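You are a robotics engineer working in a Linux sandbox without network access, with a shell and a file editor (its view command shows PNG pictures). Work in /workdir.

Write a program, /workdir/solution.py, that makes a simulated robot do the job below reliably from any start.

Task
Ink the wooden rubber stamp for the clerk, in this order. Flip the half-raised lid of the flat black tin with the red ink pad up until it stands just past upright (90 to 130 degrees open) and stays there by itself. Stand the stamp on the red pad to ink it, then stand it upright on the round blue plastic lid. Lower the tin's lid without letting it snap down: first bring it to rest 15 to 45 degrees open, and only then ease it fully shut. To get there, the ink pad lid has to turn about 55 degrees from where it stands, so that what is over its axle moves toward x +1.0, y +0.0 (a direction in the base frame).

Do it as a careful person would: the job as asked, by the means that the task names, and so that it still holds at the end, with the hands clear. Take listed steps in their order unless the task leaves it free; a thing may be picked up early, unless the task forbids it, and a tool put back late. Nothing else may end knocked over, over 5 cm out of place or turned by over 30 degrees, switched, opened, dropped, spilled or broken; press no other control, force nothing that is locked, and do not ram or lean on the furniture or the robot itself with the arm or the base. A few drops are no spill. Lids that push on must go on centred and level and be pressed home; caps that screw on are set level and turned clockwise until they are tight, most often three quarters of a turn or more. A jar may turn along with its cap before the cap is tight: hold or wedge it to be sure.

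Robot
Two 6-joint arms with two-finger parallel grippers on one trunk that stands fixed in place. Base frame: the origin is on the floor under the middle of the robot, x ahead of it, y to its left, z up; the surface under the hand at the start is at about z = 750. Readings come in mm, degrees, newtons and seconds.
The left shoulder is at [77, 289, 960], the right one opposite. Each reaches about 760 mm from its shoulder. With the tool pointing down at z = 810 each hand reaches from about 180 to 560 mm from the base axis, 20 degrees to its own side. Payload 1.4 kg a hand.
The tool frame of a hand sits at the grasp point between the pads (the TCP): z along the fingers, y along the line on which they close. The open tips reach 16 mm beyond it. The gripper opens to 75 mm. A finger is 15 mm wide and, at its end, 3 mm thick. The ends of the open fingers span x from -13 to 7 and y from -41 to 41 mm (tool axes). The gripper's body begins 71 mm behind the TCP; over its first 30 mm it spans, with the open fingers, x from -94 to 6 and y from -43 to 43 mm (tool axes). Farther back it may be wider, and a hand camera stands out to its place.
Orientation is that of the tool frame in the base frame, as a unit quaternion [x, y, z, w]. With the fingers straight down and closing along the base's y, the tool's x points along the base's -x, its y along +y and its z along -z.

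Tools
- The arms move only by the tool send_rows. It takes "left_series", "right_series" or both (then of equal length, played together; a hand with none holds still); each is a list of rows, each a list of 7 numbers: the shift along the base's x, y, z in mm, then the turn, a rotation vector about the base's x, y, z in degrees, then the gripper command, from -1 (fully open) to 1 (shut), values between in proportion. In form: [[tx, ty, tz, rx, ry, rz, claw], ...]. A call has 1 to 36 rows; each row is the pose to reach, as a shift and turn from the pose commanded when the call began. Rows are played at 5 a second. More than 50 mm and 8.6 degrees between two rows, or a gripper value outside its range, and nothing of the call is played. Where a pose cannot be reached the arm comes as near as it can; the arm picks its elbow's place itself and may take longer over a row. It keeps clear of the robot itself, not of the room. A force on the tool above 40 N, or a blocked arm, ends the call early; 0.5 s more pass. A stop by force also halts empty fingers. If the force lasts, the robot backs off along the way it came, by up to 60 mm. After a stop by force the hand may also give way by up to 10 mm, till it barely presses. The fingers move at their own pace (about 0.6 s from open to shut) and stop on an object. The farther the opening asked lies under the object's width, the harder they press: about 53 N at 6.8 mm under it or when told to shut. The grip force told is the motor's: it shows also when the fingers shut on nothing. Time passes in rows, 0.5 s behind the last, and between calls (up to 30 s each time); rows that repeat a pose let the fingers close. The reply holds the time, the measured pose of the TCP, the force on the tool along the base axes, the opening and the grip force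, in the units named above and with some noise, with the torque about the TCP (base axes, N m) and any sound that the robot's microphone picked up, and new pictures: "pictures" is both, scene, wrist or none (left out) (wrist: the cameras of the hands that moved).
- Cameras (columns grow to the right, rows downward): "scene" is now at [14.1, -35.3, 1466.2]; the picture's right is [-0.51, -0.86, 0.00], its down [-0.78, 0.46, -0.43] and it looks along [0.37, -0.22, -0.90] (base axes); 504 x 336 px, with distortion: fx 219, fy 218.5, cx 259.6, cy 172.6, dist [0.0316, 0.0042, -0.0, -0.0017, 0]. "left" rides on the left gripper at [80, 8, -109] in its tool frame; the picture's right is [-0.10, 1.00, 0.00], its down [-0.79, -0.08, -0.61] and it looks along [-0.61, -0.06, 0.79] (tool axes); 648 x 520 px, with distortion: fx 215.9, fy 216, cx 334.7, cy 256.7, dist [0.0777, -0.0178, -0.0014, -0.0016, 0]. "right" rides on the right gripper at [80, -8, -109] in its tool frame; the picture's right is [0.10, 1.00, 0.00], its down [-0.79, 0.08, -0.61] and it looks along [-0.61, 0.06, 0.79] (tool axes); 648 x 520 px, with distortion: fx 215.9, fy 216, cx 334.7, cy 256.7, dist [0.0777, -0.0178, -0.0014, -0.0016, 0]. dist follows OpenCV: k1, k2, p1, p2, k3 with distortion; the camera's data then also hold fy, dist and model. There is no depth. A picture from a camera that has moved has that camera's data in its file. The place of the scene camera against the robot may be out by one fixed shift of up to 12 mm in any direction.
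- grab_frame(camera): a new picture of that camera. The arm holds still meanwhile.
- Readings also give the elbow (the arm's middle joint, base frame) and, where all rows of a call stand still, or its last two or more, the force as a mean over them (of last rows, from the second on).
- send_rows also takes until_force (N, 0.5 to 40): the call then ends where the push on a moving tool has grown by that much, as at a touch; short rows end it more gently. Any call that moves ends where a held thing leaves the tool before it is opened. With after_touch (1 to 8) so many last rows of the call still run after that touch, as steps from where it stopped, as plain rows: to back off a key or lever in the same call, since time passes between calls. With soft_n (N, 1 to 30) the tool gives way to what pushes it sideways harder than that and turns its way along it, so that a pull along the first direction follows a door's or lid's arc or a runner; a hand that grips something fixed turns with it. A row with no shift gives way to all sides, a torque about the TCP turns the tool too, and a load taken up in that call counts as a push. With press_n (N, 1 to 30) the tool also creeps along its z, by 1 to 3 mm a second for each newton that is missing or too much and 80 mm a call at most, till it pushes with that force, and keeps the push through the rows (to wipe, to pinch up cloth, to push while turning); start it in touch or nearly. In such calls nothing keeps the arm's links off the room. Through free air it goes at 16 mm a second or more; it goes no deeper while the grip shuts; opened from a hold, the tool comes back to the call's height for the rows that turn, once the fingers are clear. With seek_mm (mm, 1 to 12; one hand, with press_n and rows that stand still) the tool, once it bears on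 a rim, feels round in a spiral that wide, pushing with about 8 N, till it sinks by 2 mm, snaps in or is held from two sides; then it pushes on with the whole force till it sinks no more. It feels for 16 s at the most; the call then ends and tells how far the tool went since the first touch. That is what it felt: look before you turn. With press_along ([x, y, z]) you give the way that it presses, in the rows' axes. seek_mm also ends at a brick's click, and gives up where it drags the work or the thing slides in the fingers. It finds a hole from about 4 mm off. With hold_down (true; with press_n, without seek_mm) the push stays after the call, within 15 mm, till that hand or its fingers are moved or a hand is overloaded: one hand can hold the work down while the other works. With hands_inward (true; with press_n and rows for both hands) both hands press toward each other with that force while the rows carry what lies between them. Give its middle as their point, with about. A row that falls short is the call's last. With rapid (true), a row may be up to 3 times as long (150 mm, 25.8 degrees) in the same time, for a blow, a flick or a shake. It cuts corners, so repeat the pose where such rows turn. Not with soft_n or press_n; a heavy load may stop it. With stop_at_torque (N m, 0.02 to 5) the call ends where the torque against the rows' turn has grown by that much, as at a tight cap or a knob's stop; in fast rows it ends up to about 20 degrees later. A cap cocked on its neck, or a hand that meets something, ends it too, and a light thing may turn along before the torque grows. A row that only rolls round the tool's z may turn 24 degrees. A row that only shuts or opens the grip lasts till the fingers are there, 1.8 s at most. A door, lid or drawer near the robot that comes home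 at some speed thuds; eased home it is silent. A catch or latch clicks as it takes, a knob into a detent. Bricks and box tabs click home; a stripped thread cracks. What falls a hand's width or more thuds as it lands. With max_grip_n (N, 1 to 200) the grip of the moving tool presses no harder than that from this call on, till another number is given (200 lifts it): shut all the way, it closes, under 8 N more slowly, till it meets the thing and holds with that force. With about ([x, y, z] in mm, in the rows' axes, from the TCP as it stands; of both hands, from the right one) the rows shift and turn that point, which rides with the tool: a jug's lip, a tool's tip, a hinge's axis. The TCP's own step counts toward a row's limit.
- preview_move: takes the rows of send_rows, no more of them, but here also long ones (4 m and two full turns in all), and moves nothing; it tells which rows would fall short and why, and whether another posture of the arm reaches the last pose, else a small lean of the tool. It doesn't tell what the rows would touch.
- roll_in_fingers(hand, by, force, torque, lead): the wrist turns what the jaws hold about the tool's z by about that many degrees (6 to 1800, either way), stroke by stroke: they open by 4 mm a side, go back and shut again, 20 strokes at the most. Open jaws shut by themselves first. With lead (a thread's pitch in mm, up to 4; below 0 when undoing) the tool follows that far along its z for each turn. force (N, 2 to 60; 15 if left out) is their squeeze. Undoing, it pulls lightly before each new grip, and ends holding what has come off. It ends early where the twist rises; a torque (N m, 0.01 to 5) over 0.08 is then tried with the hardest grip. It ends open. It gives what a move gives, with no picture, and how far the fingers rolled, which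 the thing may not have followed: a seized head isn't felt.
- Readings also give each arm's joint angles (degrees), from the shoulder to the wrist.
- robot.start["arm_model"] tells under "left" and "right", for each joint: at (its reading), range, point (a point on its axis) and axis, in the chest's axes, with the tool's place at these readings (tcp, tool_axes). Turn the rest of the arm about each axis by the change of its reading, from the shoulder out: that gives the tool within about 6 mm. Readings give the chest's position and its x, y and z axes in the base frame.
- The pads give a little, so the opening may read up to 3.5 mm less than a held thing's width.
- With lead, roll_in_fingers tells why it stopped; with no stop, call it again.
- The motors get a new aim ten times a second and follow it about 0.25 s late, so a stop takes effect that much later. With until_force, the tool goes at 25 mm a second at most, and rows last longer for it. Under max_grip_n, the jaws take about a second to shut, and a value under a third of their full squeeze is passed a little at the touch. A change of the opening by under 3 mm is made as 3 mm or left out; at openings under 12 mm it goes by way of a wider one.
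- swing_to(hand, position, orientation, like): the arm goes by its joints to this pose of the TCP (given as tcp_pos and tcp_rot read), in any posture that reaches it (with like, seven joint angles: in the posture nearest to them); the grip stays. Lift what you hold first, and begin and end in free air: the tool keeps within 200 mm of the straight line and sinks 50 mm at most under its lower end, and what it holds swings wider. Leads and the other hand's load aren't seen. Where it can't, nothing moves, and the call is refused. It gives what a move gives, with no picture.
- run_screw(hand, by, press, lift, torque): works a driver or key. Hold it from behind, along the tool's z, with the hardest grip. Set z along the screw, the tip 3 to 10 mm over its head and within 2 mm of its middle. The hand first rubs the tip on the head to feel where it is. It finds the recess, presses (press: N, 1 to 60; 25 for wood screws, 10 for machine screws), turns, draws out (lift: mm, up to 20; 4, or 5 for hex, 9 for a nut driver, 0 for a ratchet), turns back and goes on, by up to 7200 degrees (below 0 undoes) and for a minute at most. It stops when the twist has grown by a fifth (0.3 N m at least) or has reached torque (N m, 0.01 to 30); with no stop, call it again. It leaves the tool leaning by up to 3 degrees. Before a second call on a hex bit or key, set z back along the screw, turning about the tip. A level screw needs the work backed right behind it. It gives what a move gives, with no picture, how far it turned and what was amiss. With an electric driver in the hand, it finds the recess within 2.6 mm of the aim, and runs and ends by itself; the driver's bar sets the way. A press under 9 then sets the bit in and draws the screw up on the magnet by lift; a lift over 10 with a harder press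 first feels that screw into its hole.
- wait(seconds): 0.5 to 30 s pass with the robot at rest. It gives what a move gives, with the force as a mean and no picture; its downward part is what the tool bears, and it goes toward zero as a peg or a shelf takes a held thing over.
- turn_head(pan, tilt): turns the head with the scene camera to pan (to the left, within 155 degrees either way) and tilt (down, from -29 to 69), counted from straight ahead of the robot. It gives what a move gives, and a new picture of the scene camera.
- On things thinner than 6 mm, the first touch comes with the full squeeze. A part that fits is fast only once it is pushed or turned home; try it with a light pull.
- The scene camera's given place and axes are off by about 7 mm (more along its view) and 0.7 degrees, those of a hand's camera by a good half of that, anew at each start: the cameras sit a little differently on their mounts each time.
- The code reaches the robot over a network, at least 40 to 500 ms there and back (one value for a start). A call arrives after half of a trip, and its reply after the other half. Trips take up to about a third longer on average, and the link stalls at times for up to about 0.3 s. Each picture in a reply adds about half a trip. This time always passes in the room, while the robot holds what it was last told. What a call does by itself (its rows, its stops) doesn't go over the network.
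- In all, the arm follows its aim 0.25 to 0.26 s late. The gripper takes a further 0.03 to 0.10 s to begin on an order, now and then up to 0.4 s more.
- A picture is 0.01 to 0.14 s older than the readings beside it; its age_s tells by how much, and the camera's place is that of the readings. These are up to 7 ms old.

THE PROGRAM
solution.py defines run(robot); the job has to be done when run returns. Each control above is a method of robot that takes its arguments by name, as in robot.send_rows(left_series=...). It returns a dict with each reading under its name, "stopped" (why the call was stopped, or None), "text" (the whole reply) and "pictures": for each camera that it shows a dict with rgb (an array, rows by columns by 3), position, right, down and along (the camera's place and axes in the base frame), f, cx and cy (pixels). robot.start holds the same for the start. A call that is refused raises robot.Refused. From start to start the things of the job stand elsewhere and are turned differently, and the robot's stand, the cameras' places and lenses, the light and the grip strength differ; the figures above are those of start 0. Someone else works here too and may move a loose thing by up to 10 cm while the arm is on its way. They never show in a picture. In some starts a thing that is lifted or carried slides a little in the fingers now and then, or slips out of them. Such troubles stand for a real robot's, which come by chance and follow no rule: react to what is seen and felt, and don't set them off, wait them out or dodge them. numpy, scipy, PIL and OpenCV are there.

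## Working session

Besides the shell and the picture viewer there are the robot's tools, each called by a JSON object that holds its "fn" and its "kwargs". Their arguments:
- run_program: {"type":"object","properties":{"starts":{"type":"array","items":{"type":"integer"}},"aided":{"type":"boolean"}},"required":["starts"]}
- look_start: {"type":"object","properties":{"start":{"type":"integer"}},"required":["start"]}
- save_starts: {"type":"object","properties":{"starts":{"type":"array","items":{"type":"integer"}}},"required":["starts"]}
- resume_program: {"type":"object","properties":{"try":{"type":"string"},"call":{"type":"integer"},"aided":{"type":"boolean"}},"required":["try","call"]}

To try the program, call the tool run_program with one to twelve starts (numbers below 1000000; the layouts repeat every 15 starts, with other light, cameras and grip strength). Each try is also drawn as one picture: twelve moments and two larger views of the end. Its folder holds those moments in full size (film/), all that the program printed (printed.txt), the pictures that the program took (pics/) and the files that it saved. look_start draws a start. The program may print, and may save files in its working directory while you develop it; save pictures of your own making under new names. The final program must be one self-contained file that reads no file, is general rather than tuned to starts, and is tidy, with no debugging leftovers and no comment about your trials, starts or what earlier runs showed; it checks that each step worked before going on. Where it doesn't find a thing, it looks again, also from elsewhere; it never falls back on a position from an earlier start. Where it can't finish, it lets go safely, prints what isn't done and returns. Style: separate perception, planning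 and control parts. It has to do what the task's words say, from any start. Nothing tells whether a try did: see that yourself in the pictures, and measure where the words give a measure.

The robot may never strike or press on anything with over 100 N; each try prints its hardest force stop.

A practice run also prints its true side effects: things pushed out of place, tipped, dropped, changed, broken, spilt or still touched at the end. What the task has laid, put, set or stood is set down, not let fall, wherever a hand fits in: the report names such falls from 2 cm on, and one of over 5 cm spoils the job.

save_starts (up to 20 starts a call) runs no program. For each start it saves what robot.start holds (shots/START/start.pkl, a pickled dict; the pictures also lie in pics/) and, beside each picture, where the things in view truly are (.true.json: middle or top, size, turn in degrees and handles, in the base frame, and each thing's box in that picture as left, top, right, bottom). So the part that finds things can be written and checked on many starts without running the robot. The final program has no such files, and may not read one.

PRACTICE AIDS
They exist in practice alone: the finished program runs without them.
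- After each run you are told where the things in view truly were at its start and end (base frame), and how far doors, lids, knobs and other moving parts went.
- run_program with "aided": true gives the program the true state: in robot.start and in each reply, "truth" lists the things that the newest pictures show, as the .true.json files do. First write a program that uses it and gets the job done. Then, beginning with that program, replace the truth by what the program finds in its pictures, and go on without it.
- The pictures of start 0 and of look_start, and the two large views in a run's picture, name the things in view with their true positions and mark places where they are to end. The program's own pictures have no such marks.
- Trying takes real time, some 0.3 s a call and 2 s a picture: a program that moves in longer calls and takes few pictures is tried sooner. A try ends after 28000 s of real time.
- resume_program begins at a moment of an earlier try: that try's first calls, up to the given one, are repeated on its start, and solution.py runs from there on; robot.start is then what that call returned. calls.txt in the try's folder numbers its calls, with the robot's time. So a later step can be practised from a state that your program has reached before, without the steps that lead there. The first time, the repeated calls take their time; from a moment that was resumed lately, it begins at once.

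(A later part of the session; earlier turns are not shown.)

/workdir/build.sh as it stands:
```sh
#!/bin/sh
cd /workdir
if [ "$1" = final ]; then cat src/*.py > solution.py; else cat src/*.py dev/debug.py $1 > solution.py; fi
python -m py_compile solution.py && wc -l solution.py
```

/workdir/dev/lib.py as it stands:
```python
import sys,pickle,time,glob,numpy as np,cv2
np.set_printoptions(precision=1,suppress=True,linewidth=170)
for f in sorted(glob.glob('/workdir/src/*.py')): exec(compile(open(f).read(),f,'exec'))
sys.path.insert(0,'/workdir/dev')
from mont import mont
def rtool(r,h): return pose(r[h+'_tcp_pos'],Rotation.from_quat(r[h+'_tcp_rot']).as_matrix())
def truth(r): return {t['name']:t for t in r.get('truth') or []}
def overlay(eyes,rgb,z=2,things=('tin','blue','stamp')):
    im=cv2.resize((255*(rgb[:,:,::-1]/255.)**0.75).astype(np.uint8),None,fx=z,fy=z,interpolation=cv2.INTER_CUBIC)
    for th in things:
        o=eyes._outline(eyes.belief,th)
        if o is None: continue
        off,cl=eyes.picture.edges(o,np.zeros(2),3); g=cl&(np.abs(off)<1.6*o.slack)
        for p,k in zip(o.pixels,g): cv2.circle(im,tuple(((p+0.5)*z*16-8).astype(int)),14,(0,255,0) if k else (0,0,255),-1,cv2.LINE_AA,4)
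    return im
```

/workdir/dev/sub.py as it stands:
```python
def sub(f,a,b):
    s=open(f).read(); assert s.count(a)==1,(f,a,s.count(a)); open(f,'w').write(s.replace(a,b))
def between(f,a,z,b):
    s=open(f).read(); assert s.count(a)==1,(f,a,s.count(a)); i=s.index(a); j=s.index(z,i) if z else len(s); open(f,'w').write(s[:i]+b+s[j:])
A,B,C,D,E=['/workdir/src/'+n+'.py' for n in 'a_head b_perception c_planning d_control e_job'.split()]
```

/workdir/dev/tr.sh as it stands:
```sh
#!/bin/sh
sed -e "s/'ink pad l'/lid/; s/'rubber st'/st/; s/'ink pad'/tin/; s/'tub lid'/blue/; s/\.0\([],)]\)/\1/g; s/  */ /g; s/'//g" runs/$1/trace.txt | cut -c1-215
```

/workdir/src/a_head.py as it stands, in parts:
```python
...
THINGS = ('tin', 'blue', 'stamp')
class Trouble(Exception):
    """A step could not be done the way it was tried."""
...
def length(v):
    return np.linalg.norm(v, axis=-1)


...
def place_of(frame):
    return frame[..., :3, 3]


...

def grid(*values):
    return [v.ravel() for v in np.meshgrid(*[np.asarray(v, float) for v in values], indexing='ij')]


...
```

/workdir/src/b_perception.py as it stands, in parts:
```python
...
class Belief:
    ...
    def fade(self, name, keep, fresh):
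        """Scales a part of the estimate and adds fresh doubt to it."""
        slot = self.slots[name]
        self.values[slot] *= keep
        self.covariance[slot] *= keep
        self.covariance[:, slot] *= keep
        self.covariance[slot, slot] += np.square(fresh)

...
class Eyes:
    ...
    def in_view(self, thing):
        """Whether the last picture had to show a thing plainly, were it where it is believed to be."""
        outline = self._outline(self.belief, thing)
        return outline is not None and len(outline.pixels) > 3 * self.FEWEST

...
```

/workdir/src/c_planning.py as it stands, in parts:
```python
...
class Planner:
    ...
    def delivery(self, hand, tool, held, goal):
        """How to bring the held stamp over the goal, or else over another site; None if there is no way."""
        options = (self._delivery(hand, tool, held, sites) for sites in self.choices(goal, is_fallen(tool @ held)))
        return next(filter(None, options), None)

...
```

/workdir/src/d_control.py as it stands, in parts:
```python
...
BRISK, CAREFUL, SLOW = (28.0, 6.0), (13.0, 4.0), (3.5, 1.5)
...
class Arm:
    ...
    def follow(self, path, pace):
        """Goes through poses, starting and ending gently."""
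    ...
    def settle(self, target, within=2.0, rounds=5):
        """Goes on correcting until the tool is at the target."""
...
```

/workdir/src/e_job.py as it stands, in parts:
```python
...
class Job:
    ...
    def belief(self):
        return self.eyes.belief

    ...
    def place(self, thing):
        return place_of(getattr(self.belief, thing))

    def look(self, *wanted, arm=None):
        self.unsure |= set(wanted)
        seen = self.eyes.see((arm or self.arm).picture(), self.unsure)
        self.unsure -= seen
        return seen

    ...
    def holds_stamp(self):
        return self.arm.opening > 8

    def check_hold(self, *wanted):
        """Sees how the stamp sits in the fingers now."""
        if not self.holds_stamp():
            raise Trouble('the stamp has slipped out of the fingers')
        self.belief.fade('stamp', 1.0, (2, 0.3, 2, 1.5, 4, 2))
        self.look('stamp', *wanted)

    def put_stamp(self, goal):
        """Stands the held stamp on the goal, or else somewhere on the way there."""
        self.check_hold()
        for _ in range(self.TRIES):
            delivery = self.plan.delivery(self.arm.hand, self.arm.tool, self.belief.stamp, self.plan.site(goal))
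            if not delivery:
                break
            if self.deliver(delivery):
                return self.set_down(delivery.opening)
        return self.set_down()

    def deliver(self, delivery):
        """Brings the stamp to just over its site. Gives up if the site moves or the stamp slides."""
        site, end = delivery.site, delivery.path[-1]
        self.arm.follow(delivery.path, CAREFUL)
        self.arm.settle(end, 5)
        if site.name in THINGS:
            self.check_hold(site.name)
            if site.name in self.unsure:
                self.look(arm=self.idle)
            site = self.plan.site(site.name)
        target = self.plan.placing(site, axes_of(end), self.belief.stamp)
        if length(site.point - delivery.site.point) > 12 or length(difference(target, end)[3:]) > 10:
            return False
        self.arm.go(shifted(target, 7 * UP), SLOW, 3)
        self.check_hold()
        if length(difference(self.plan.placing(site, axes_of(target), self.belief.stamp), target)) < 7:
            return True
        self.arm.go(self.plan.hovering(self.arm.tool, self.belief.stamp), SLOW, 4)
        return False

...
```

```bash
cd /workdir && cat dev/moves.py; sh dev/tr.sh 020_start39 | grep -v TRUE | sed -n 18,50p
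```

```text
exec(open('/workdir/dev/lib.py').read())
for f in sorted(glob.glob('runs/*/log.pkl')):
    try: st,calls=pickle.load(open(f,'rb'))[:2]
    except Exception: continue
    last={}; tcp={h:st[h+'_tcp_pos'] for h in HANDS if h+'_tcp_pos' in st}
    for i,(name,kw,r) in enumerate(calls):
        for h in HANDS:
            if h+'_tcp_pos' in r: tcp[h]=r[h+'_tcp_pos']
        if name!='grab_frame': continue
        for k,t in truth(r).items():
            if k in('ink pad','tub lid'):
                c=np.array(t['centre']); h=kw['camera']
                if k in last and length(c-last[k][0])>25: print(f.split('/')[1],k,'calls',last[k][1],i+1,'by',(c-last[k][0])[:2],t['yaw'],'tcp-rel before',last[k][2]-last[k][0],'after',tcp[h]-last[k][0],'lid',truth(r).get('ink pad lid',{}).get('now'))
                last[k]=(c,i+1,np.array(tcp[h]))
GRASP 1.8s left b-30 l25 56
[16] 38s left grip [475. 152.9 865.2] b0 l44 fr [68 46 27] sag [ 0 -19 -14] Fz -1.1 w 56.2
[17] 41s left follow [549.1 74.4 882.2] b-30 l25 miss [-1.9 0.1 -2.1] fr [70 54 23] sag [ 2 -8 -9] Fz 2.2 w 56.2
[18] SEE left 0.3s [blue, stamp, tin] [0.95/251/1, 0.97/107/3, 0.97/91/0] tab 749.7 tin [470.7 149.9 -0.2 105.9] +-0.3 blue [399.6 -49.8] stamp None [562.3 65.6 812.9] yaw -103 tilt 0.1 
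[19] 44s left follow [560. 66.7 810.4] b-30 l25 miss [0. 0.2 1.3] fr [59 44 32] sag [-11 9 -21] Fz -0.4 w 56.2
[20] SEE left 0.3s [blue, stamp, tin] [0.95/332/2, 0.99/96/1, 0.87/99/1] tab 749.7 tin [470.3 150. -0.2 106.4] +-0.7 blue [399.4 -49.7] stamp None [562.1 65.7 812.7] yaw -102 tilt 0.2 
[21] 46s left grip [562. 66.7 811.5] b-30 l25 fr [59 44 32] sag [-11 9 -21] Fz 0.1 w 27.8
[24] 52s left follow [560.3 67.7 837.6] b-30 l24 miss [ 1.7 -1. 5.5] fr [77 35 18] sag [-35 21 -39] Fz -2.7 w 27.8
[25] 54s left follow [560.7 67.8 838.1] b-30 l24 miss [ 1.3 -1.1 5. ] fr [95 44 30] sag [-59 33 -54] Fz -2.2 w 27.8
[26] 56s left follow [561.3 66.9 842.5] b-30 l25 miss [ 0.6 -0.3 0.6] fr [84 26 18] sag [-44 9 -30] Fz -1.8 w 27.8
[27] SEE left 0.3s [blue, stamp, tin] [0.94/278/3, 0.98/103/1, 0.82/98/1] tab 749.7 tin [470.3 150. -0.2 106.3] +-0.4 blue [399.5 -49.7] stamp left [562.5 65.9 842.2] yaw -102 tilt 0.4 [-2.5 -0. 0. ]
>> INJECTED delivery 1 tin [53.1 10.6 0. ]
DELIVERY 0.4s (tin, 56, b-20 l25)
[28] 61s left follow [523.1 158.4 846.2] b-20 l26 miss [-1.8 3. -3. ] fr [72 20 18] sag [-28 1 -6] Fz 0.0 w 27.8
[29] SEE left 1.2s [blue, stamp, tin] [0.03/9/0X, 0.99/93/2, 0.83/123/0, 0.85/382/2] tab 749.4 tin [464.3 206.9 35.4 109.8] +-0.8 blue [399.5 -49.6] stamp left [524.6 157.7 848.9] yaw -91 tilt 1.0 [-2.5 -0. -0.1]
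DELIVERY 0.4s (tin, 56, b15 l25)
[30] 66s left follow [461.9 207.2 842.9] b15 l25 miss [ 0.2 -0.8 -0.1] fr [72 22 18] sag [-28 4 -13] Fz -1.2 w 27.8
[31] SEE left 0.2s [stamp, tin] [0.91/280/2, -, 0.88/128/0] tab 749.5 tin [463.8 207. 35.6 106.5] +-2.3 blue [399.4 -49.6] stamp left [463.3 207. 843.4] yaw -57 tilt 0.7 [-1.8 -0. -1. ]
[32] 69s left follow [462. 208.1 832.5] b15 l25 miss [ 0.7 -1.3 -0.1] fr [76 18 18] sag [-23 -3 -14] Fz 1.3 w 27.8
[33] SEE left 0.2s [stamp, tin] [0.91/300/3, -, 0.89/128/0] tab 749.4 tin [463.8 207.1 35.6 104.4] +-2.4 blue [399.4 -49.6] stamp left [463.1 207.9 834.5] yaw -57 tilt 0.1 [-1.6 -0. -1.4]
[38] 77s left touch_down [462.7 208.9 824.7] b15 l25 fr [76 18 18] sag [-23 -3 -14] Fz 4.3 w 27.8
[39] 78s left grip [462.4 209.2 824.9] b15 l25 fr [76 18 18] sag [-23 -3 -14] Fz 0.0 w 55.5
[40] 81s left follow [448.4 203.9 894.1] b15 l25 miss [-0.5 1.4 -0.8] fr [77 18 18] sag [-23 4 -17] Fz -2.4 w 55.5
[42] SEE left 0.2s [stamp, tin] [0.95/300/3, 0.88/23/1X, 1.00/127/0] tab 749.5 tin [464. 207.4 35.6 105.9] +-0.9 blue [399.8 -49.2] stamp None [463.6 208.8 827. ] yaw -57 tilt 0.1 
GRASP 1.9s left b0 l20 56
[43] 86s left grip [448.7 206.1 893.9] b15 l25 fr [77 18 18] sag [-23 4 -17] Fz 0.7 w 55.5
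[44] 88s left follow [447.6 209.9 893.8] b0 l20 miss [ 1. -1.1 1.1] fr [76 23 18] sag [-25 -2 -18] Fz -1.6 w 55.5
[45] SEE left 0.2s [blue, stamp, tin] [0.90/264/4, 0.99/102/0, 0.97/100/5] tab 749.4 tin [463.5 207. 35.6 107.7] +-0.7 blue [399. -49.4] stamp None [464. 209.1 826.3] yaw 123 tilt 0.3 
[46] 91s left follow [463.6 209.1 827.3] b-0 l20 miss [-2.5 -0. -2.1] fr [76 38 23] sag [-25 16 -25] Fz 0.8 w 55.5
[47] SEE left 0.2s [blue, stamp, tin] [0.86/302/1, 1.00/34/1, 0.91/138/1] tab 749.3 tin [463.8 207. 35.6 107.2] +-1.0 blue [399. -49.5] stamp None [463.9 209.2 826.4] yaw -57 tilt 0.2 
[48] 93s left follow [463.2 209.1 826. ] b-0 l20 miss [-2.1 0. -0.6] fr [76 43 18] sag [-28 24 -16] Fz 0.2 w 55.5
[49] 95s left grip [462.1 209.3 824.5] b-0 l20 fr [76 43 18] sag [-28 24 -16] Fz -0.3 w 27.4
[51] 98s left follow [461.5 209.3 840.3] b-0 l20 miss [ 0.7 -0. 1.8] fr [79 52 27] sag [-31 13 -4] Fz -1.8 w 27.4
```

View /workdir/runs/020_start39/film.png

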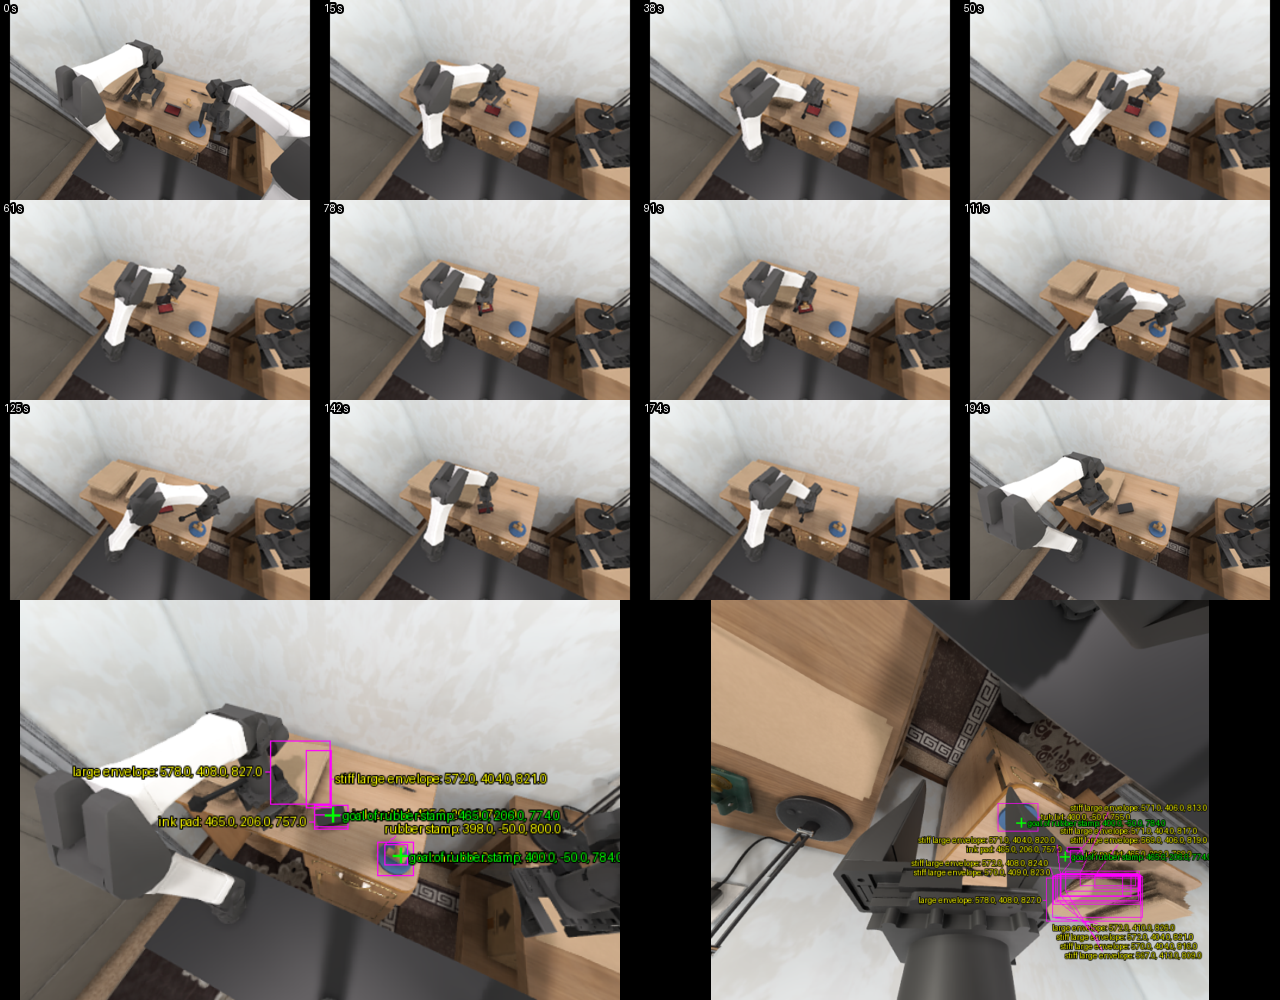

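```bash
cd /workdir && sed -i "s#sorted(glob.glob('runs/\*/log.pkl'))#[f for f in sorted(glob.glob('runs/*/log.pkl')) if f>'runs/008']#" dev/moves.py && timeout 500 python dev/moves.py 2>&1 | cut -c1-220
```

```text
008_start5 ink pad calls 9 12 by [63. 63.] -98.0 tcp-rel before [-53.8  -3.4  99. ] after [-38.   -4.6  57.1] lid 53.9
009_start2 ink pad calls 11 13 by [33. 52.] -94.0 tcp-rel before [-52.8  -2.2  95.5] after [-37.9  -0.6  51.4] lid 54.4
009_start5 ink pad calls 9 11 by [22. 62.] -96.0 tcp-rel before [-54.5  -2.9  95.3] after [-37.4  -4.8  55.4] lid 54.2
016_start18 ink pad calls 9 11 by [64.  6.] -85.0 tcp-rel before [-51.9  -4.3  98.3] after [-38.8  -0.9  55.7] lid 54.8
016_start22 ink pad calls 9 11 by [ 23. -47.] -87.0 tcp-rel before [-53.4  -4.1  97.1] after [-40.1  -4.6  55.1] lid 54.4
017_start20 tub lid calls 48 57 by [ 78. -47.] -59.0 tcp-rel before [ 66.3 199.9  84.9] after [ 14.   55.7 135. ] lid 105.2
017_start7 ink pad calls 9 12 by [ 66. -75.] -80.0 tcp-rel before [-53.1  -4.9  95.1] after [-38.8  -4.6  56.4] lid 54.6
020_start38 ink pad calls 26 28 by [-8. 47.] -63.0 tcp-rel before [  95.3 -160.3   92.8] after [ 58.1 -18.6  87.7] lid 108.5
020_start39 ink pad calls 27 29 by [-5. 55.] -55.0 tcp-rel before [ 90.4 -86.3  87.1] after [53.8  5.8 91.5] lid 106.5
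```

```bash
cd /workdir && sh dev/tr.sh 017_start20 | grep -v TRUE | awk -F'[][]' '($2>=44 && $2<=60) || /^>>|DELIV|GRASP/' | cut -c1-190 | head -30; cat runs/017_start20/printed.txt
```

```text
GRASP 2.6s left b-10 l35 56
DELIVERY 0.4s (tin, 56, b-20 l34)
GRASP 2.1s left b-20 l20 56
[44] 94s left follow [515. 150.6 824. ] b-20 l20 miss [ 0.8 -0.1 1.9] fr [83 22 21] sag [ -1 -37 11] Fz 0.1 w 55.6
[45] 96s left grip [515.9 150.6 825.1] b-20 l20 fr [83 22 21] sag [ -1 -37 11] Fz -0.3 w 27.3
[47] 100s left follow [514.9 151.5 839.7] b-20 l20 miss [ 1. -0.9 2.6] fr [90 28 23] sag [-10 -44 13] Fz -2.1 w 27.3
[48] SEE left 0.2s [blue, stamp, tin] [0.93/281/8, 0.98/149/0, 0.91/109/1] tab 749.9 tin [520. 147.5 -2. 102.3] +-1.6 blue [442.4 -50. ] stamp left [517.8 149.4 841.9] yaw 98 tilt 0.4 [-5.2 
DELIVERY 0.4s (blue, 56, b-40 l19)
[49] 105s left follow [459.8 10.2 839.6] b-34 l19 miss [ 0.7 -0.8 0.8] fr [83 19 18] sag [-20 -32 -6] Fz -0.1 w 27.3
[50] 109s left follow [459.5 9.2 841.3] b-28 l59 miss [ 0.3 1. -1.7] fr [89 30 36] sag [-11 -16 -30] Fz 1.6 w 27.3
[51] 110s left grip [459.1 10.4 840. ] b-28 l59 fr [89 30 36] sag [-11 -16 -30] Fz -1.2 w 45.1
[53] 114s left follow [459.8 9.6 857.2] b-28 l59 miss [-0.7 0.7 -2.1] fr [84 28 37] sag [ -4 -13 -28] Fz -2.9 w 45.1
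[54] 115s left grip [460.6 9.7 857.5] b-28 l59 fr [84 28 37] sag [ -4 -13 -28] Fz -1.1 w 0.0
>> Trouble: INJECTED topple on the way to blue at 0.69
[56] 119s left follow [460.5 9.9 885.1] b-28 l59 miss [ 0.1 -0.1 -0.2] fr [82 37 52] sag [ 0 -25 -8] Fz -3.3 w 0.0
[57] SEE left 1.8s [blue, stamp, tin] [0.99/166/1, 0.00/0/0X, 0.11/15/1X, 0.91/106/0, 0.89/208/1] tab 749.8 tin [520. 147.5 -2.1 101.6] +-3.5 blue [ 520.4 -100.2] stamp None [394.7 -14.1 763
GRASP 2.2s right b-10 l45 56
[58] 128s left follow [ 249.2 320. 1002.8] b-25 l1 miss [ 0.8 -0.1 -3. ] fr [64 30 44] sag [ 23 -16 -19] Fz -1.3 w 0.0
[59] 130s right grip [ 252.1 -320.9 998.9] b25 l1 fr [66 40 37] sag [-8 14 -9] Fz -0.7 w 56.0
[60] 134s right follow [364.8 -10.9 833.7] b-10 l44 miss [1.4 1.8 1.6] fr [70 29 37] sag [-3 0 -9] Fz 1.3 w 56.0
DELIVERY 0.4s (blue, 56, b-229 l43)
>> Done.
Trouble: INJECTED topple on the way to blue at 0.69
Done.
```

```bash
cd /workdir && cat > /tmp/fix.py <<'EOF'
exec(open('dev/sub.py').read())
between(E, "    def check_hold(self, *wanted):", "    def put_stamp", '''    def check_hold(self, *wanted):
        """Sees how the stamp sits in the fingers now."""
        if not self.holds_stamp():
            raise Trouble('the stamp has slipped out of the fingers')
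        self.belief.fade('stamp', 1.0, (2, 0.3, 2, 1.5, 4, 2))
        missing = [thing for thing in {'tin', 'blue'} - self.look('stamp', *wanted) if self.eyes.in_view(thing)]
        if missing:
            self.look(*missing)

''')
between(E, "    def deliver(self, delivery):", "        if site.name in THINGS:", '''    def carry(self, path):
        """Carries the stamp a short way at a time, as long as the things stay where they are."""
        before = np.array([self.place('tin'), self.place('blue')])
        for leg in legs(path, 50):
            self.arm.follow(leg, CAREFUL)
            self.check_hold()
            if length([self.place('tin'), self.place('blue')] - before).max() > 12:
                return False
        return True

    def deliver(self, delivery):
        """Brings the stamp to just over its site. Gives up if a thing moves or the stamp slides."""
        site, end = delivery.site, delivery.path[-1]
        if not self.carry(delivery.path):
            return False
        self.arm.settle(end, 5)
''')
sub(A, "def grid(*values):", '''def legs(path, reach):
    """A path cut into parts of about this length."""
    passed = np.r_[0, np.cumsum(length(np.diff(place_of(path), axis=0)))]
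    marks = np.linspace(0, passed[-1], int(passed[-1] / reach) + 2)[1:-1]
    return [leg for leg in np.split(path, np.searchsorted(passed, marks)) if len(leg)]


def grid(*values):''')
EOF
python /tmp/fix.py && sed -n '/def check_hold/,/def set_down/p' src/e_job.py
```

```text
    def check_hold(self, *wanted):
        """Sees how the stamp sits in the fingers now."""
        if not self.holds_stamp():
            raise Trouble('the stamp has slipped out of the fingers')
        self.belief.fade('stamp', 1.0, (2, 0.3, 2, 1.5, 4, 2))
        missing = [thing for thing in {'tin', 'blue'} - self.look('stamp', *wanted) if self.eyes.in_view(thing)]
        if missing:
            self.look(*missing)

    def put_stamp(self, goal):
        """Stands the held stamp on the goal, or else somewhere on the way there."""
        self.check_hold()
        for _ in range(self.TRIES):
            delivery = self.plan.delivery(self.arm.hand, self.arm.tool, self.belief.stamp, self.plan.site(goal))
            if not delivery:
                break
            if self.deliver(delivery):
                return self.set_down(delivery.opening)
        return self.set_down()

    def carry(self, path):
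        """Carries the stamp a short way at a time, as long as the things stay where they are."""
        before = np.array([self.place('tin'), self.place('blue')])
        for leg in legs(path, 50):
            self.arm.follow(leg, CAREFUL)
            self.check_hold()
            if length([self.place('tin'), self.place('blue')] - before).max() > 12:
                return False
        return True

    def deliver(self, delivery):
        """Brings the stamp to just over its site. Gives up if a thing moves or the stamp slides."""
        site, end = delivery.site, delivery.path[-1]
        if not self.carry(delivery.path):
            return False
        self.arm.settle(end, 5)
        if site.name in THINGS:
            self.check_hold(site.name)
            if site.name in self.unsure:
                self.look(arm=self.idle)
            site = self.plan.site(site.name)
        target = self.plan.placing(site, axes_of(end), self.belief.stamp)
        if length(site.point - delivery.site.point) > 12 or length(difference(target, end)[3:]) > 10:
            return False
        self.arm.go(shifted(target, 7 * UP), SLOW, 3)
        self.check_hold()
        if length(difference(self.plan.placing(site, axes_of(target), self.belief.stamp), target)) < 7:
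            return True
        self.arm.go(self.plan.hovering(self.arm.tool, self.belief.stamp), SLOW, 4)
        return False

    def set_down(self, opening=50):
```

```bash
cd /workdir && ./build.sh dev/sab2.py
```

```text
1702 solution.py
```

{"fn": "run_program", "kwargs": {"starts": [38,39,37,42], "aided": true}}

```text
start 38: the program ran to its end; ended at 208 s after 113 calls; force stops 0; side effects: none; picture: runs/021_start38/film.png
truly, at the start (base frame, mm): ink pad lid middle [441.0, 100.0, 796.0], turned to 54.9 degrees (shut 0.0, open 180.0); rubber stamp middle [522.0, -55.0, 789.0], turned 35.0 degrees; ink pad middle [420.0, 100.0, 757.0], turned -90.0 degrees; tub lid middle [350.0, -100.0, 755.0], turned -90.0 degrees; stiff large envelope middle [522.0, 350.0, 820.0], turned -82.0 degrees; stiff large envelope middle [524.0, 350.0, 821.0], turned -82.0 degrees; stiff large envelope middle [523.0, 355.0, 824.0], turned -82.0 degrees; large envelope middle [523.0, 357.0, 826.0], its own corners [[355.0, 434.0, 826.0], [389.0, 228.0, 826.0], [691.0, 279.0, 826.0], [656.0, 485.0, 826.0]], 100% lying open; stiff large envelope middle [521.0, 356.0, 823.0], turned -82.0 degrees; stiff large envelope middle [520.0, 354.0, 819.0], turned -82.0 degrees; stiff large envelope middle [521.0, 352.0, 817.0], turned -82.0 degrees; stiff large envelope middle [521.0, 352.0, 816.0], turned -82.0 degrees; large envelope middle [529.0, 355.0, 827.0], its own corners [[361.0, 433.0, 829.0], [396.0, 227.0, 827.0], [697.0, 277.0, 829.0], [663.0, 483.0, 826.0]], 100% lying open; stiff large envelope middle [521.0, 356.0, 815.0], turned -82.0 degrees; stiff large envelope middle [521.0, 356.0, 813.0], turned -82.0 degrees; stiff large envelope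 middle [517.0, 363.0, 809.0], turned -82.0 degrees
truly, at the end (base frame, mm): ink pad lid middle [420.0, 100.0, 769.0], turned to -0.0 degrees (shut 0.0, open 180.0); rubber stamp middle [348.0, -99.0, 800.0], turned 60.0 degrees; ink pad middle [420.0, 100.0, 757.0], turned -90.0 degrees; tub lid middle [350.0, -100.0, 755.0], turned -90.0 degrees; large envelope middle [523.0, 357.0, 826.0], its own corners [[355.0, 434.0, 826.0], [389.0, 228.0, 826.0], [691.0, 279.0, 826.0], [656.0, 485.0, 826.0]], 100% lying open; stiff large envelope middle [521.0, 356.0, 823.0], turned -82.0 degrees; stiff large envelope middle [523.0, 355.0, 824.0], turned -82.0 degrees; stiff large envelope middle [520.0, 354.0, 819.0], turned -82.0 degrees; stiff large envelope middle [522.0, 350.0, 820.0], turned -82.0 degrees; stiff large envelope middle [524.0, 350.0, 821.0], turned -82.0 degrees; stiff large envelope middle [521.0, 352.0, 817.0], turned -82.0 degrees; stiff large envelope middle [521.0, 352.0, 816.0], turned -82.0 degrees; stiff large envelope middle [521.0, 356.0, 815.0], turned -82.0 degrees; large envelope middle [529.0, 355.0, 827.0], its own corners [[361.0, 433.0, 829.0], [396.0, 227.0, 827.0], [697.0, 277.0, 829.0], [663.0, 483.0, 826.0]], 100% lying open; stiff large envelope middle [517.0, 363.0, 809.0], turned -82.0 degrees; stiff large envelope middle [521.0, 356.0, 813.0], turned -82.0 degrees
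truly, parts that move: ink pad lid turns from 0 (shut) to 180 (open) degrees: 54.9 at the start, -0 to 107.3 on the way, -0 at the end; desk drawer slides from 0 (shut) to 320 (open) mm: 21 at the start, 21 to 21 on the way, 21 at the end
INJECTED delivery 1 tin [ 62.7 -10.1   0. ]
Done.

start 39: the program ran to its end; ended at 292 s after 154 calls; force stops 0; side effects: none; picture: runs/021_start39/film.png
truly, at the start (base frame, mm): ink pad lid middle [491.0, 150.0, 796.0], turned to 54.9 degrees (shut 0.0, open 180.0); rubber stamp middle [562.0, 66.0, 789.0], turned -101.0 degrees; ink pad middle [470.0, 150.0, 757.0], turned -90.0 degrees; tub lid middle [400.0, -50.0, 755.0], turned -90.0 degrees; stiff large envelope middle [572.0, 400.0, 820.0], turned -82.0 degrees; large envelope middle [573.0, 407.0, 826.0], its own corners [[405.0, 484.0, 826.0], [439.0, 278.0, 826.0], [741.0, 329.0, 826.0], [706.0, 535.0, 826.0]], 100% lying open; stiff large envelope middle [573.0, 405.0, 824.0], turned -82.0 degrees; stiff large envelope middle [574.0, 400.0, 821.0], turned -82.0 degrees; stiff large envelope middle [571.0, 406.0, 823.0], turned -82.0 degrees; stiff large envelope middle [570.0, 404.0, 819.0], turned -82.0 degrees; stiff large envelope middle [571.0, 402.0, 817.0], turned -82.0 degrees; stiff large envelope middle [571.0, 402.0, 816.0], turned -82.0 degrees; large envelope middle [579.0, 405.0, 827.0], its own corners [[411.0, 483.0, 829.0], [446.0, 277.0, 827.0], [747.0, 327.0, 829.0], [713.0, 533.0, 826.0]], 100% lying open; stiff large envelope middle [571.0, 406.0, 815.0], turned -82.0 degrees; stiff large envelope middle [571.0, 406.0, 813.0], turned -82.0 degrees; stiff large envelope middle [567.0, 413.0, 809.0], turned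 -82.0 degrees
truly, at the end (base frame, mm): ink pad lid middle [471.0, 159.0, 769.0], turned to -0.0 degrees (shut 0.0, open 180.0); rubber stamp middle [397.0, -49.0, 800.0], turned -112.0 degrees; ink pad middle [471.0, 159.0, 757.0], turned -84.0 degrees; tub lid middle [400.0, -50.0, 755.0], turned -90.0 degrees; stiff large envelope middle [571.0, 406.0, 823.0], turned -82.0 degrees; large envelope middle [573.0, 407.0, 826.0], its own corners [[405.0, 484.0, 826.0], [439.0, 278.0, 826.0], [741.0, 329.0, 826.0], [706.0, 535.0, 826.0]], 100% lying open; stiff large envelope middle [573.0, 405.0, 824.0], turned -82.0 degrees; stiff large envelope middle [570.0, 404.0, 819.0], turned -82.0 degrees; stiff large envelope middle [572.0, 400.0, 820.0], turned -82.0 degrees; stiff large envelope middle [574.0, 400.0, 821.0], turned -82.0 degrees; stiff large envelope middle [571.0, 402.0, 817.0], turned -82.0 degrees; stiff large envelope middle [571.0, 402.0, 816.0], turned -82.0 degrees; stiff large envelope middle [571.0, 406.0, 815.0], turned -82.0 degrees; stiff large envelope middle [571.0, 406.0, 813.0], turned -82.0 degrees; stiff large envelope middle [567.0, 413.0, 809.0], turned -82.0 degrees; stiff large envelope middle [566.0, 414.0, 808.0], turned -82.0 degrees
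truly, parts that move: ink pad lid turns from 0 (shut) to 180 (open) degrees: 54.9 at the start, -0 to 107 on the way, -0 at the end; desk drawer slides from 0 (shut) to 320 (open) mm: 21 at the start, 21 to 21 on the way, 21 at the end
INJECTED delivery 1 tin [53.1 10.6  0. ]
Done.

start 37: the program ran to its end; ended at 235 s after 125 calls; force stops 0; side effects: none; picture: runs/021_start37/film.png
truly, at the start (base frame, mm): ink pad lid middle [491.0, 50.0, 796.0], turned to 54.9 degrees (shut 0.0, open 180.0); rubber stamp middle [599.0, -131.0, 789.0], turned 155.0 degrees; ink pad middle [470.0, 50.0, 757.0], turned -90.0 degrees; tub lid middle [400.0, -150.0, 755.0], turned -90.0 degrees; stiff large envelope middle [572.0, 301.0, 820.0], turned -82.0 degrees; stiff large envelope middle [574.0, 300.0, 821.0], turned -82.0 degrees; stiff large envelope middle [573.0, 305.0, 824.0], turned -82.0 degrees; stiff large envelope middle [570.0, 304.0, 819.0], turned -82.0 degrees; stiff large envelope middle [571.0, 306.0, 823.0], turned -82.0 degrees; large envelope middle [573.0, 307.0, 826.0], its own corners [[404.0, 384.0, 826.0], [439.0, 178.0, 826.0], [741.0, 229.0, 826.0], [706.0, 435.0, 826.0]], 100% lying open; stiff large envelope middle [571.0, 302.0, 817.0], turned -82.0 degrees; stiff large envelope middle [571.0, 302.0, 816.0], turned -82.0 degrees; stiff large envelope middle [571.0, 307.0, 815.0], turned -82.0 degrees; stiff large envelope middle [571.0, 306.0, 813.0], turned -82.0 degrees; large envelope middle [579.0, 305.0, 827.0], its own corners [[411.0, 383.0, 829.0], [446.0, 177.0, 827.0], [747.0, 227.0, 829.0], [713.0, 433.0, 826.0]], 100% lying open; stiff large envelope middle [567.0, 313.0, 809.0], turned -82.0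 degrees
truly, at the end (base frame, mm): ink pad lid middle [471.0, 51.0, 769.0], turned to -0.0 degrees (shut 0.0, open 180.0); rubber stamp middle [399.0, -152.0, 800.0], turned 100.0 degrees; ink pad middle [471.0, 51.0, 757.0], turned -90.0 degrees; tub lid middle [400.0, -150.0, 755.0], turned -90.0 degrees; large envelope middle [573.0, 307.0, 826.0], its own corners [[404.0, 384.0, 826.0], [439.0, 178.0, 826.0], [741.0, 229.0, 826.0], [706.0, 435.0, 826.0]], 100% lying open; stiff large envelope middle [571.0, 306.0, 823.0], turned -82.0 degrees; stiff large envelope middle [573.0, 305.0, 824.0], turned -82.0 degrees; stiff large envelope middle [570.0, 304.0, 819.0], turned -82.0 degrees; stiff large envelope middle [572.0, 301.0, 820.0], turned -82.0 degrees; stiff large envelope middle [567.0, 313.0, 809.0], turned -82.0 degrees; stiff large envelope middle [574.0, 300.0, 821.0], turned -82.0 degrees; stiff large envelope middle [571.0, 302.0, 817.0], turned -82.0 degrees; stiff large envelope middle [566.0, 314.0, 808.0], turned -82.0 degrees; stiff large envelope middle [571.0, 302.0, 816.0], turned -82.0 degrees; stiff large envelope middle [568.0, 314.0, 811.0], turned -82.0 degrees; stiff large envelope middle [571.0, 307.0, 815.0], turned -82.0 degrees
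truly, parts that move: ink pad lid turns from 0 (shut) to 180 (open) degrees: 54.9 at the start, -0 to 105.7 on the way, -0 at the end; desk drawer slides from 0 (shut) to 320 (open) mm: 21 at the start, 21 to 21 on the way, 21 at the end
INJECTED delivery 1 tin [-15.5 -65.    0. ]
Done.

start 42: the program ran to its end; ended at 220 s after 120 calls; force stops 0; side effects: none; picture: runs/021_start42/film.png
truly, at the start (base frame, mm): ink pad lid middle [491.0, 50.0, 796.0], turned to 54.9 degrees (shut 0.0, open 180.0); rubber stamp middle [564.0, -101.0, 789.0], turned -119.0 degrees; ink pad middle [470.0, 50.0, 757.0], turned -90.0 degrees; tub lid middle [400.0, -150.0, 755.0], turned -90.0 degrees; stiff large envelope middle [572.0, 301.0, 820.0], turned -82.0 degrees; stiff large envelope middle [574.0, 300.0, 821.0], turned -82.0 degrees; stiff large envelope middle [573.0, 305.0, 824.0], turned -82.0 degrees; stiff large envelope middle [571.0, 306.0, 823.0], turned -82.0 degrees; large envelope middle [573.0, 307.0, 826.0], its own corners [[404.0, 384.0, 826.0], [439.0, 178.0, 826.0], [741.0, 229.0, 826.0], [706.0, 435.0, 826.0]], 100% lying open; stiff large envelope middle [570.0, 304.0, 819.0], turned -82.0 degrees; stiff large envelope middle [571.0, 302.0, 817.0], turned -82.0 degrees; stiff large envelope middle [571.0, 302.0, 816.0], turned -82.0 degrees; stiff large envelope middle [571.0, 307.0, 815.0], turned -82.0 degrees; large envelope middle [579.0, 305.0, 827.0], its own corners [[411.0, 383.0, 829.0], [446.0, 177.0, 827.0], [747.0, 227.0, 829.0], [713.0, 433.0, 826.0]], 100% lying open; stiff large envelope middle [571.0, 306.0, 813.0], turned -82.0 degrees; stiff large envelope middle [567.0, 313.0, 809.0], turned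 -82.0 degrees
truly, at the end (base frame, mm): ink pad lid middle [471.0, 51.0, 769.0], turned to -0.0 degrees (shut 0.0, open 180.0); rubber stamp middle [398.0, -152.0, 800.0], turned -108.0 degrees; ink pad middle [471.0, 51.0, 757.0], turned -90.0 degrees; tub lid middle [400.0, -150.0, 755.0], turned -90.0 degrees; large envelope middle [573.0, 307.0, 826.0], its own corners [[404.0, 384.0, 826.0], [439.0, 178.0, 826.0], [741.0, 229.0, 826.0], [706.0, 435.0, 826.0]], 100% lying open; stiff large envelope middle [571.0, 306.0, 823.0], turned -82.0 degrees; stiff large envelope middle [573.0, 305.0, 824.0], turned -82.0 degrees; stiff large envelope middle [570.0, 304.0, 819.0], turned -82.0 degrees; stiff large envelope middle [572.0, 301.0, 820.0], turned -82.0 degrees; stiff large envelope middle [567.0, 313.0, 809.0], turned -82.0 degrees; stiff large envelope middle [574.0, 300.0, 821.0], turned -82.0 degrees; stiff large envelope middle [571.0, 302.0, 817.0], turned -82.0 degrees; stiff large envelope middle [566.0, 314.0, 808.0], turned -82.0 degrees; stiff large envelope middle [571.0, 302.0, 816.0], turned -82.0 degrees; stiff large envelope middle [568.0, 314.0, 811.0], turned -82.0 degrees; stiff large envelope middle [571.0, 307.0, 815.0], turned -82.0 degrees
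truly, parts that move: ink pad lid turns from 0 (shut) to 180 (open) degrees: 54.9 at the start, -0 to 105.8 on the way, -0 at the end; desk drawer slides from 0 (shut) to 320 (open) mm: 21 at the start, 21 to 21 on the way, 21 at the end
INJECTED delivery 2 blue [ 12.2 -43.6   0. ]
Done.
```

```bash
cd /workdir && sh dev/tr.sh 021_start39 | grep -v TRUE | grep -v ' follow ' | sed -n 14,62p | cut -c1-200; grep -h '!!' runs/02[01]*/trace.txt | cut -c1-200
```

```text
[22] 51s left grip [560.5 68.9 810.7] b-30 l24 fr [69 18 36] sag [ -9 -5 -16] Fz 0.0 w 27.8
[26] SEE left 0.4s [blue, stamp, tin] [0.95/285/1, 0.97/106/0, 0.85/102/1] tab 749.7 tin [470.1 150.3 -0.1 105.7] +-0.4 blue [399.7 -49.5] stamp left [562.3 66.7 845.3] yaw -102 tilt 0.7 [-4.6 -0. 0.6
>> INJECTED delivery 1 tin [53.1 10.6 0. ]
DELIVERY 0.5s (tin, 56, b-20 l24)
[28] SEE left 0.4s [blue, stamp] [0.00/1/0X, 0.98/137/1, 0.89/126/0] tab 749.7 tin [523.2 160.8 -0.2 105.7] +-0.4 blue [399.6 -49.5] stamp left [534.3 38.8 842.9] yaw -103 tilt 0.6 [-4.6 0. 1.2]
[29] SEE left 1.6s [blue, stamp] [0.01/2/0X, 0.96/136/0, 0.89/127/0, -] tab 749.7 tin [523.3 160.7 -0.2 105.7] +-0.4 blue [399.6 -49.5] stamp left [534.2 38.6 842.8] yaw -103 tilt 0.6 [-4.6 0. 1.3]
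[31] SEE left 1.9s [blue, stamp] [0.07/35/1X, 0.97/126/8, 0.88/128/0, -] tab 749.7 tin [523.3 160.8 -0.2 105.7] +-0.4 blue [399.6 -49.3] stamp left [523.4 73.4 844.3] yaw -92 tilt 0.4 [-4.6 0.1 0.8]
[32] SEE left 1.9s [blue, stamp, tin] [0.06/32/4X, 0.96/125/0, 0.87/126/0, 0.79/345/1] tab 749.7 tin [468.9 157.2 3.8 121.6] +-1.3 blue [399.8 -49.4] stamp left [523.6 73.3 844.1] yaw -92 tilt 0.4 [-4
DELIVERY 3.4s None
[51] 101s left touch_down [523.5 73.4 808.7] b-20 l25 fr [81 30 25] sag [-25 11 -7] Fz 6.2 w 27.8
[52] 102s left grip [522.2 74. 807.2] b-20 l25 fr [81 30 25] sag [-25 11 -7] Fz -0.5 w 49.6
[55] SEE left 0.3s [blue, stamp, tin] [0.87/302/30, 0.87/117/20, 0.95/122/1] tab 749.7 tin [472.1 157.3 4.3 109.7] +-0.5 blue [402.1 -49.9] stamp None [527.7 71.3 812.2] yaw -92 tilt 0.3 
GRASP 2.3s right b60 l45 56
[57] 115s right grip [ 247. -318.8 1000.4] b24 l0 fr [46 23 29] sag [29 -8 2] Fz -2.3 w 55.9
[59] SEE right 0.3s [stamp, tin] [0.95/192/12, -, 0.95/125/12] tab 749.1 tin [472.4 157.1 4.7 107.5] +-0.7 blue [402.6 -50.3] stamp None [527.1 71.4 812. ] yaw -92 tilt 0.1 
[62] SEE right 0.2s [stamp, tin] [0.84/171/7, -, 0.96/152/5] tab 749.4 tin [472.4 157.1 4.8 107.8] +-0.8 blue [402.5 -50.3] stamp None [527.1 71.5 812.2] yaw -92 tilt 0.3 
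[63] 128s right grip [527.2 70. 810.2] b60 l44 fr [45 18 36] sag [ 29 -13 -5] Fz 1.0 w 27.4
[70] SEE right 0.2s [stamp, tin] [0.93/207/8, -, 0.99/132/0] tab 749.6 tin [472.3 157.3 5. 108. ] +-0.7 blue [402.4 -50.2] stamp right [526.8 70.8 843.5] yaw -92 tilt 0.7 [-2.1 0.2 -1.8]
DELIVERY 0.5s (tin, 56, b65 l44)
[72] SEE right 0.4s [stamp, tin] [0.89/118/3, 0.00/0/0X, 0.95/127/0] tab 749.7 tin [472.3 157.3 5. 107.9] +-1.0 blue [402.4 -50.2] stamp right [495.3 43.3 843.9] yaw -92 tilt 1.1 [-2.1 0.2 -1.8]
[74] SEE right 0.4s [stamp, tin] [0.82/102/2, 1.00/65/34X, 0.98/128/0] tab 749.8 tin [472.2 157.3 5. 107. ] +-0.9 blue [402.3 -50.2] stamp right [471.6 51.4 843.8] yaw -87 tilt 0.3 [-2. 0.2 -2. ]
[75] SEE right 0.3s [stamp, tin] [0.80/101/0, 0.85/55/34X, 0.97/126/0, -] tab 749.8 tin [472.2 157.3 5. 107.5] +-0.8 blue [402.3 -50.2] stamp right [471.7 51.1 843.9] yaw -87 tilt 0.4 [-2. 0.2 -2. ]
[77] SEE right 0.3s [stamp, tin] [0.80/123/1, -, 0.95/124/0, -] tab 749.8 tin [472.2 157.4 5.1 107.5] +-0.7 blue [402.3 -50.1] stamp right [471.5 93.8 843.1] yaw 93 tilt 0.6 [-2.2 0.2 -1.7]
[79] SEE right 0.3s [stamp, tin] [0.80/303/2, -, 0.98/128/0, -] tab 749.7 tin [472.1 157.4 5.1 108. ] +-0.5 blue [402.3 -50.1] stamp right [471.3 157.3 844.9] yaw -87 tilt 1.1 [-2.3 0.4 -2. ]
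[80] SEE right 0.2s [stamp, tin] [0.81/306/0, -, 0.98/127/0, -] tab 749.7 tin [472.1 157.4 5.1 108.1] +-0.4 blue [402.2 -50.1] stamp right [471.3 157.4 844.8] yaw -88 tilt 1.1 [-2.2 0.4 -2. ]
[82] SEE right 0.3s [stamp, tin] [0.80/288/24, -, 0.95/124/0, -] tab 749.6 tin [472.2 157.3 5.1 108.7] +-0.4 blue [402.2 -50.1] stamp right [470.9 158.2 832.8] yaw -88 tilt 0.5 [-2.3 0.4 -2.2]
[86] 162s right touch_down [472.6 158. 824. ] b65 l45 fr [83 43 47] sag [-10 -27 -51] Fz 3.8 w 27.4
[87] 163s right grip [472.6 159.8 826.3] b65 l45 fr [83 43 47] sag [-10 -27 -51] Fz -0.3 w 56.2
[90] SEE right 0.3s [stamp, tin] [0.78/233/5, -, 0.96/135/1, -] tab 749.7 tin [471.8 156.5 5.2 108.2] +-0.5 blue [401.8 -50.9] stamp None [473.1 159.5 827. ] yaw 93 tilt 0.8 
[91] SEE right 0.3s [stamp, tin] [0.77/230/1, -, 0.94/133/0, -] tab 749.7 tin [471.9 156.5 5.2 108.3] +-0.5 blue [401.8 -50.9] stamp None [473.1 159.4 827.2] yaw 93 tilt 0.9 
[93] SEE right 0.2s [blue, tin] [0.98/86/3, 1.00/112/11, -] tab 749.4 tin [472. 156.5 5.4 107. ] +-1.8 blue [401.4 -51.2] stamp None [473.2 159.5 826.9] yaw 93 tilt 0.8 
GRASP 2.7s left b-20 l20 56
[95] 180s left grip [ 249.3 320.1 1001.6] b-25 l1 fr [68 37 21] sag [ -7 24 -13] Fz -2.5 w 55.5
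[97] SEE left 0.3s [blue, stamp, tin] [1.00/301/3, 0.97/155/6, 1.00/111/3] tab 749.3 tin [472.5 157.1 5.7 107.3] +-0.7 blue [401.2 -51.1] stamp None [473.1 159.3 827.2] yaw 93 tilt 0.6 
[99] SEE left 0.4s [blue, stamp, tin] [0.97/339/2, 0.99/142/4, 0.97/140/7] tab 749.3 tin [472.9 157.5 5.8 106.1] +-0.8 blue [401.2 -51.3] stamp None [472.9 159.2 827.1] yaw -87 tilt 0.4 
[100] 188s left grip [470.5 160.1 827.2] b-20 l20 fr [64 46 31] sag [-11 23 -26] Fz 0.2 w 27.8
[103] SEE left 0.3s [blue, stamp, tin] [0.99/290/10, 0.99/149/1, 0.90/124/0] tab 749.4 tin [473. 157.7 5.9 104.1] +-2.1 blue [401.2 -51.4] stamp left [471.3 159. 840. ] yaw -87 tilt 0.6 [-2.8 -0. 0.9]
DELIVERY 0.5s (blue, 56, b-45 l20)
[105] SEE left 0.4s [blue, stamp, tin] [0.98/287/9, 0.97/170/2, 0.91/112/0] tab 749.4 tin [473. 157.6 5.9 104.9] +-1.1 blue [401.1 -51.5] stamp left [462.6 131.8 841. ] yaw -90 tilt 0.9 [-3.3 0.1 1.3]
[107] SEE left 0.3s [blue, stamp, tin] [1.00/419/2, 0.97/148/1, 0.88/120/0] tab 749.4 tin [473.1 157.7 5.9 104.8] +-0.6 blue [401.1 -51.5] stamp left [446.5 82.9 839.7] yaw -95 tilt 1.0 [-3.6 -0. 1.7]
[109] SEE left 0.3s [blue, stamp, tin] [0.98/393/3, 0.99/132/1, 0.84/114/0] tab 749.5 tin [473.1 157.6 6. 104.1] +-1.8 blue [401.1 -51.4] stamp left [431.2 39.1 841.4] yaw -101 tilt 0.4 [-3.5 -0. 1.5]
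[111] SEE left 0.3s [blue, stamp, tin] [1.00/270/0, 0.93/115/1, 0.83/114/0] tab 749.5 tin [473.1 157.6 6. 103.4] +-3.0 blue [401.1 -51.4] stamp left [417. -6.4 843.1] yaw -107 tilt 1.0 [-3.5 -0. 1.3]
[113] SEE left 0.3s [blue, stamp] [0.40/29/0X, 0.94/139/0, 0.88/120/0] tab 749.5 tin [473.1 157.6 6. 103.3] +-3.0 blue [401.1 -51.3] stamp left [401.3 -51.9 842.7] yaw -112 tilt 0.7 [-3.4 -0.1 1.4]
[114] SEE left 0.3s [blue, stamp] [0.44/32/0X, 0.97/144/0, 0.87/120/0] tab 749.5 tin [473.1 157.6 6. 103.2] +-2.9 blue [401.1 -51.3] stamp left [401.3 -52. 842.6] yaw -112 tilt 0.7 [-3.3 -0.1 1.4]
[116] SEE left 0.3s [blue, stamp, tin] [0.85/29/18, 0.95/149/4, 0.86/120/0] tab 749.5 tin [473.1 157.9 6. 102.7] +-5.0 blue [401.2 -51.8] stamp left [399.4 -50.3 827.9] yaw -112 tilt 0.7 [-3. -0.1 0.7
[120] 216s left touch_down [397.1 -48.6 822.9] b-45 l20 fr [73 55 42] sag [-22 2 -31] Fz 4.0 w 27.8
[121] 218s left grip [396.8 -47.4 822.4] b-45 l20 fr [73 55 42] sag [-22 2 -31] Fz 0.1 w 55.9
[124] SEE left 0.3s [blue, stamp, tin] [0.78/93/1, 0.99/129/8, 0.97/105/0] tab 749.4 tin [473. 157.6 5.9 105.2] +-2.2 blue [401.2 -51.9] stamp None [399.2 -50.9 823.1] yaw 68 tilt 0.3 
PUSH 0.1s (31,) left b0 l15
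```

```bash
cd /workdir && cat > /tmp/fix.py <<'EOF'
exec(open('dev/sub.py').read())
between(E, "    def check_hold(self, *wanted):", "    def put_stamp", '''    def check_hold(self, goal=None):
        """Sees how the stamp sits in the fingers now; searches with both hands for what should show but doesn't."""
        if not self.holds_stamp():
            raise Trouble('the stamp has slipped out of the fingers')
        self.belief.fade('stamp', 1.0, (2, 0.3, 2, 1.5, 4, 2))
        unseen = {'tin', 'blue'} - self.look('stamp')
        missing = {thing for thing in unseen if thing == goal or self.eyes.in_view(thing)}
        for arm in (self.arm, self.idle):
            if missing:
                missing -= self.look(*missing, arm=arm)

''')
sub(E, """            if site.name in self.unsure:
                self.look(arm=self.idle)
""", "")
EOF
python /tmp/fix.py && ./build.sh dev/sab2.py
```

```text
1702 solution.py
```

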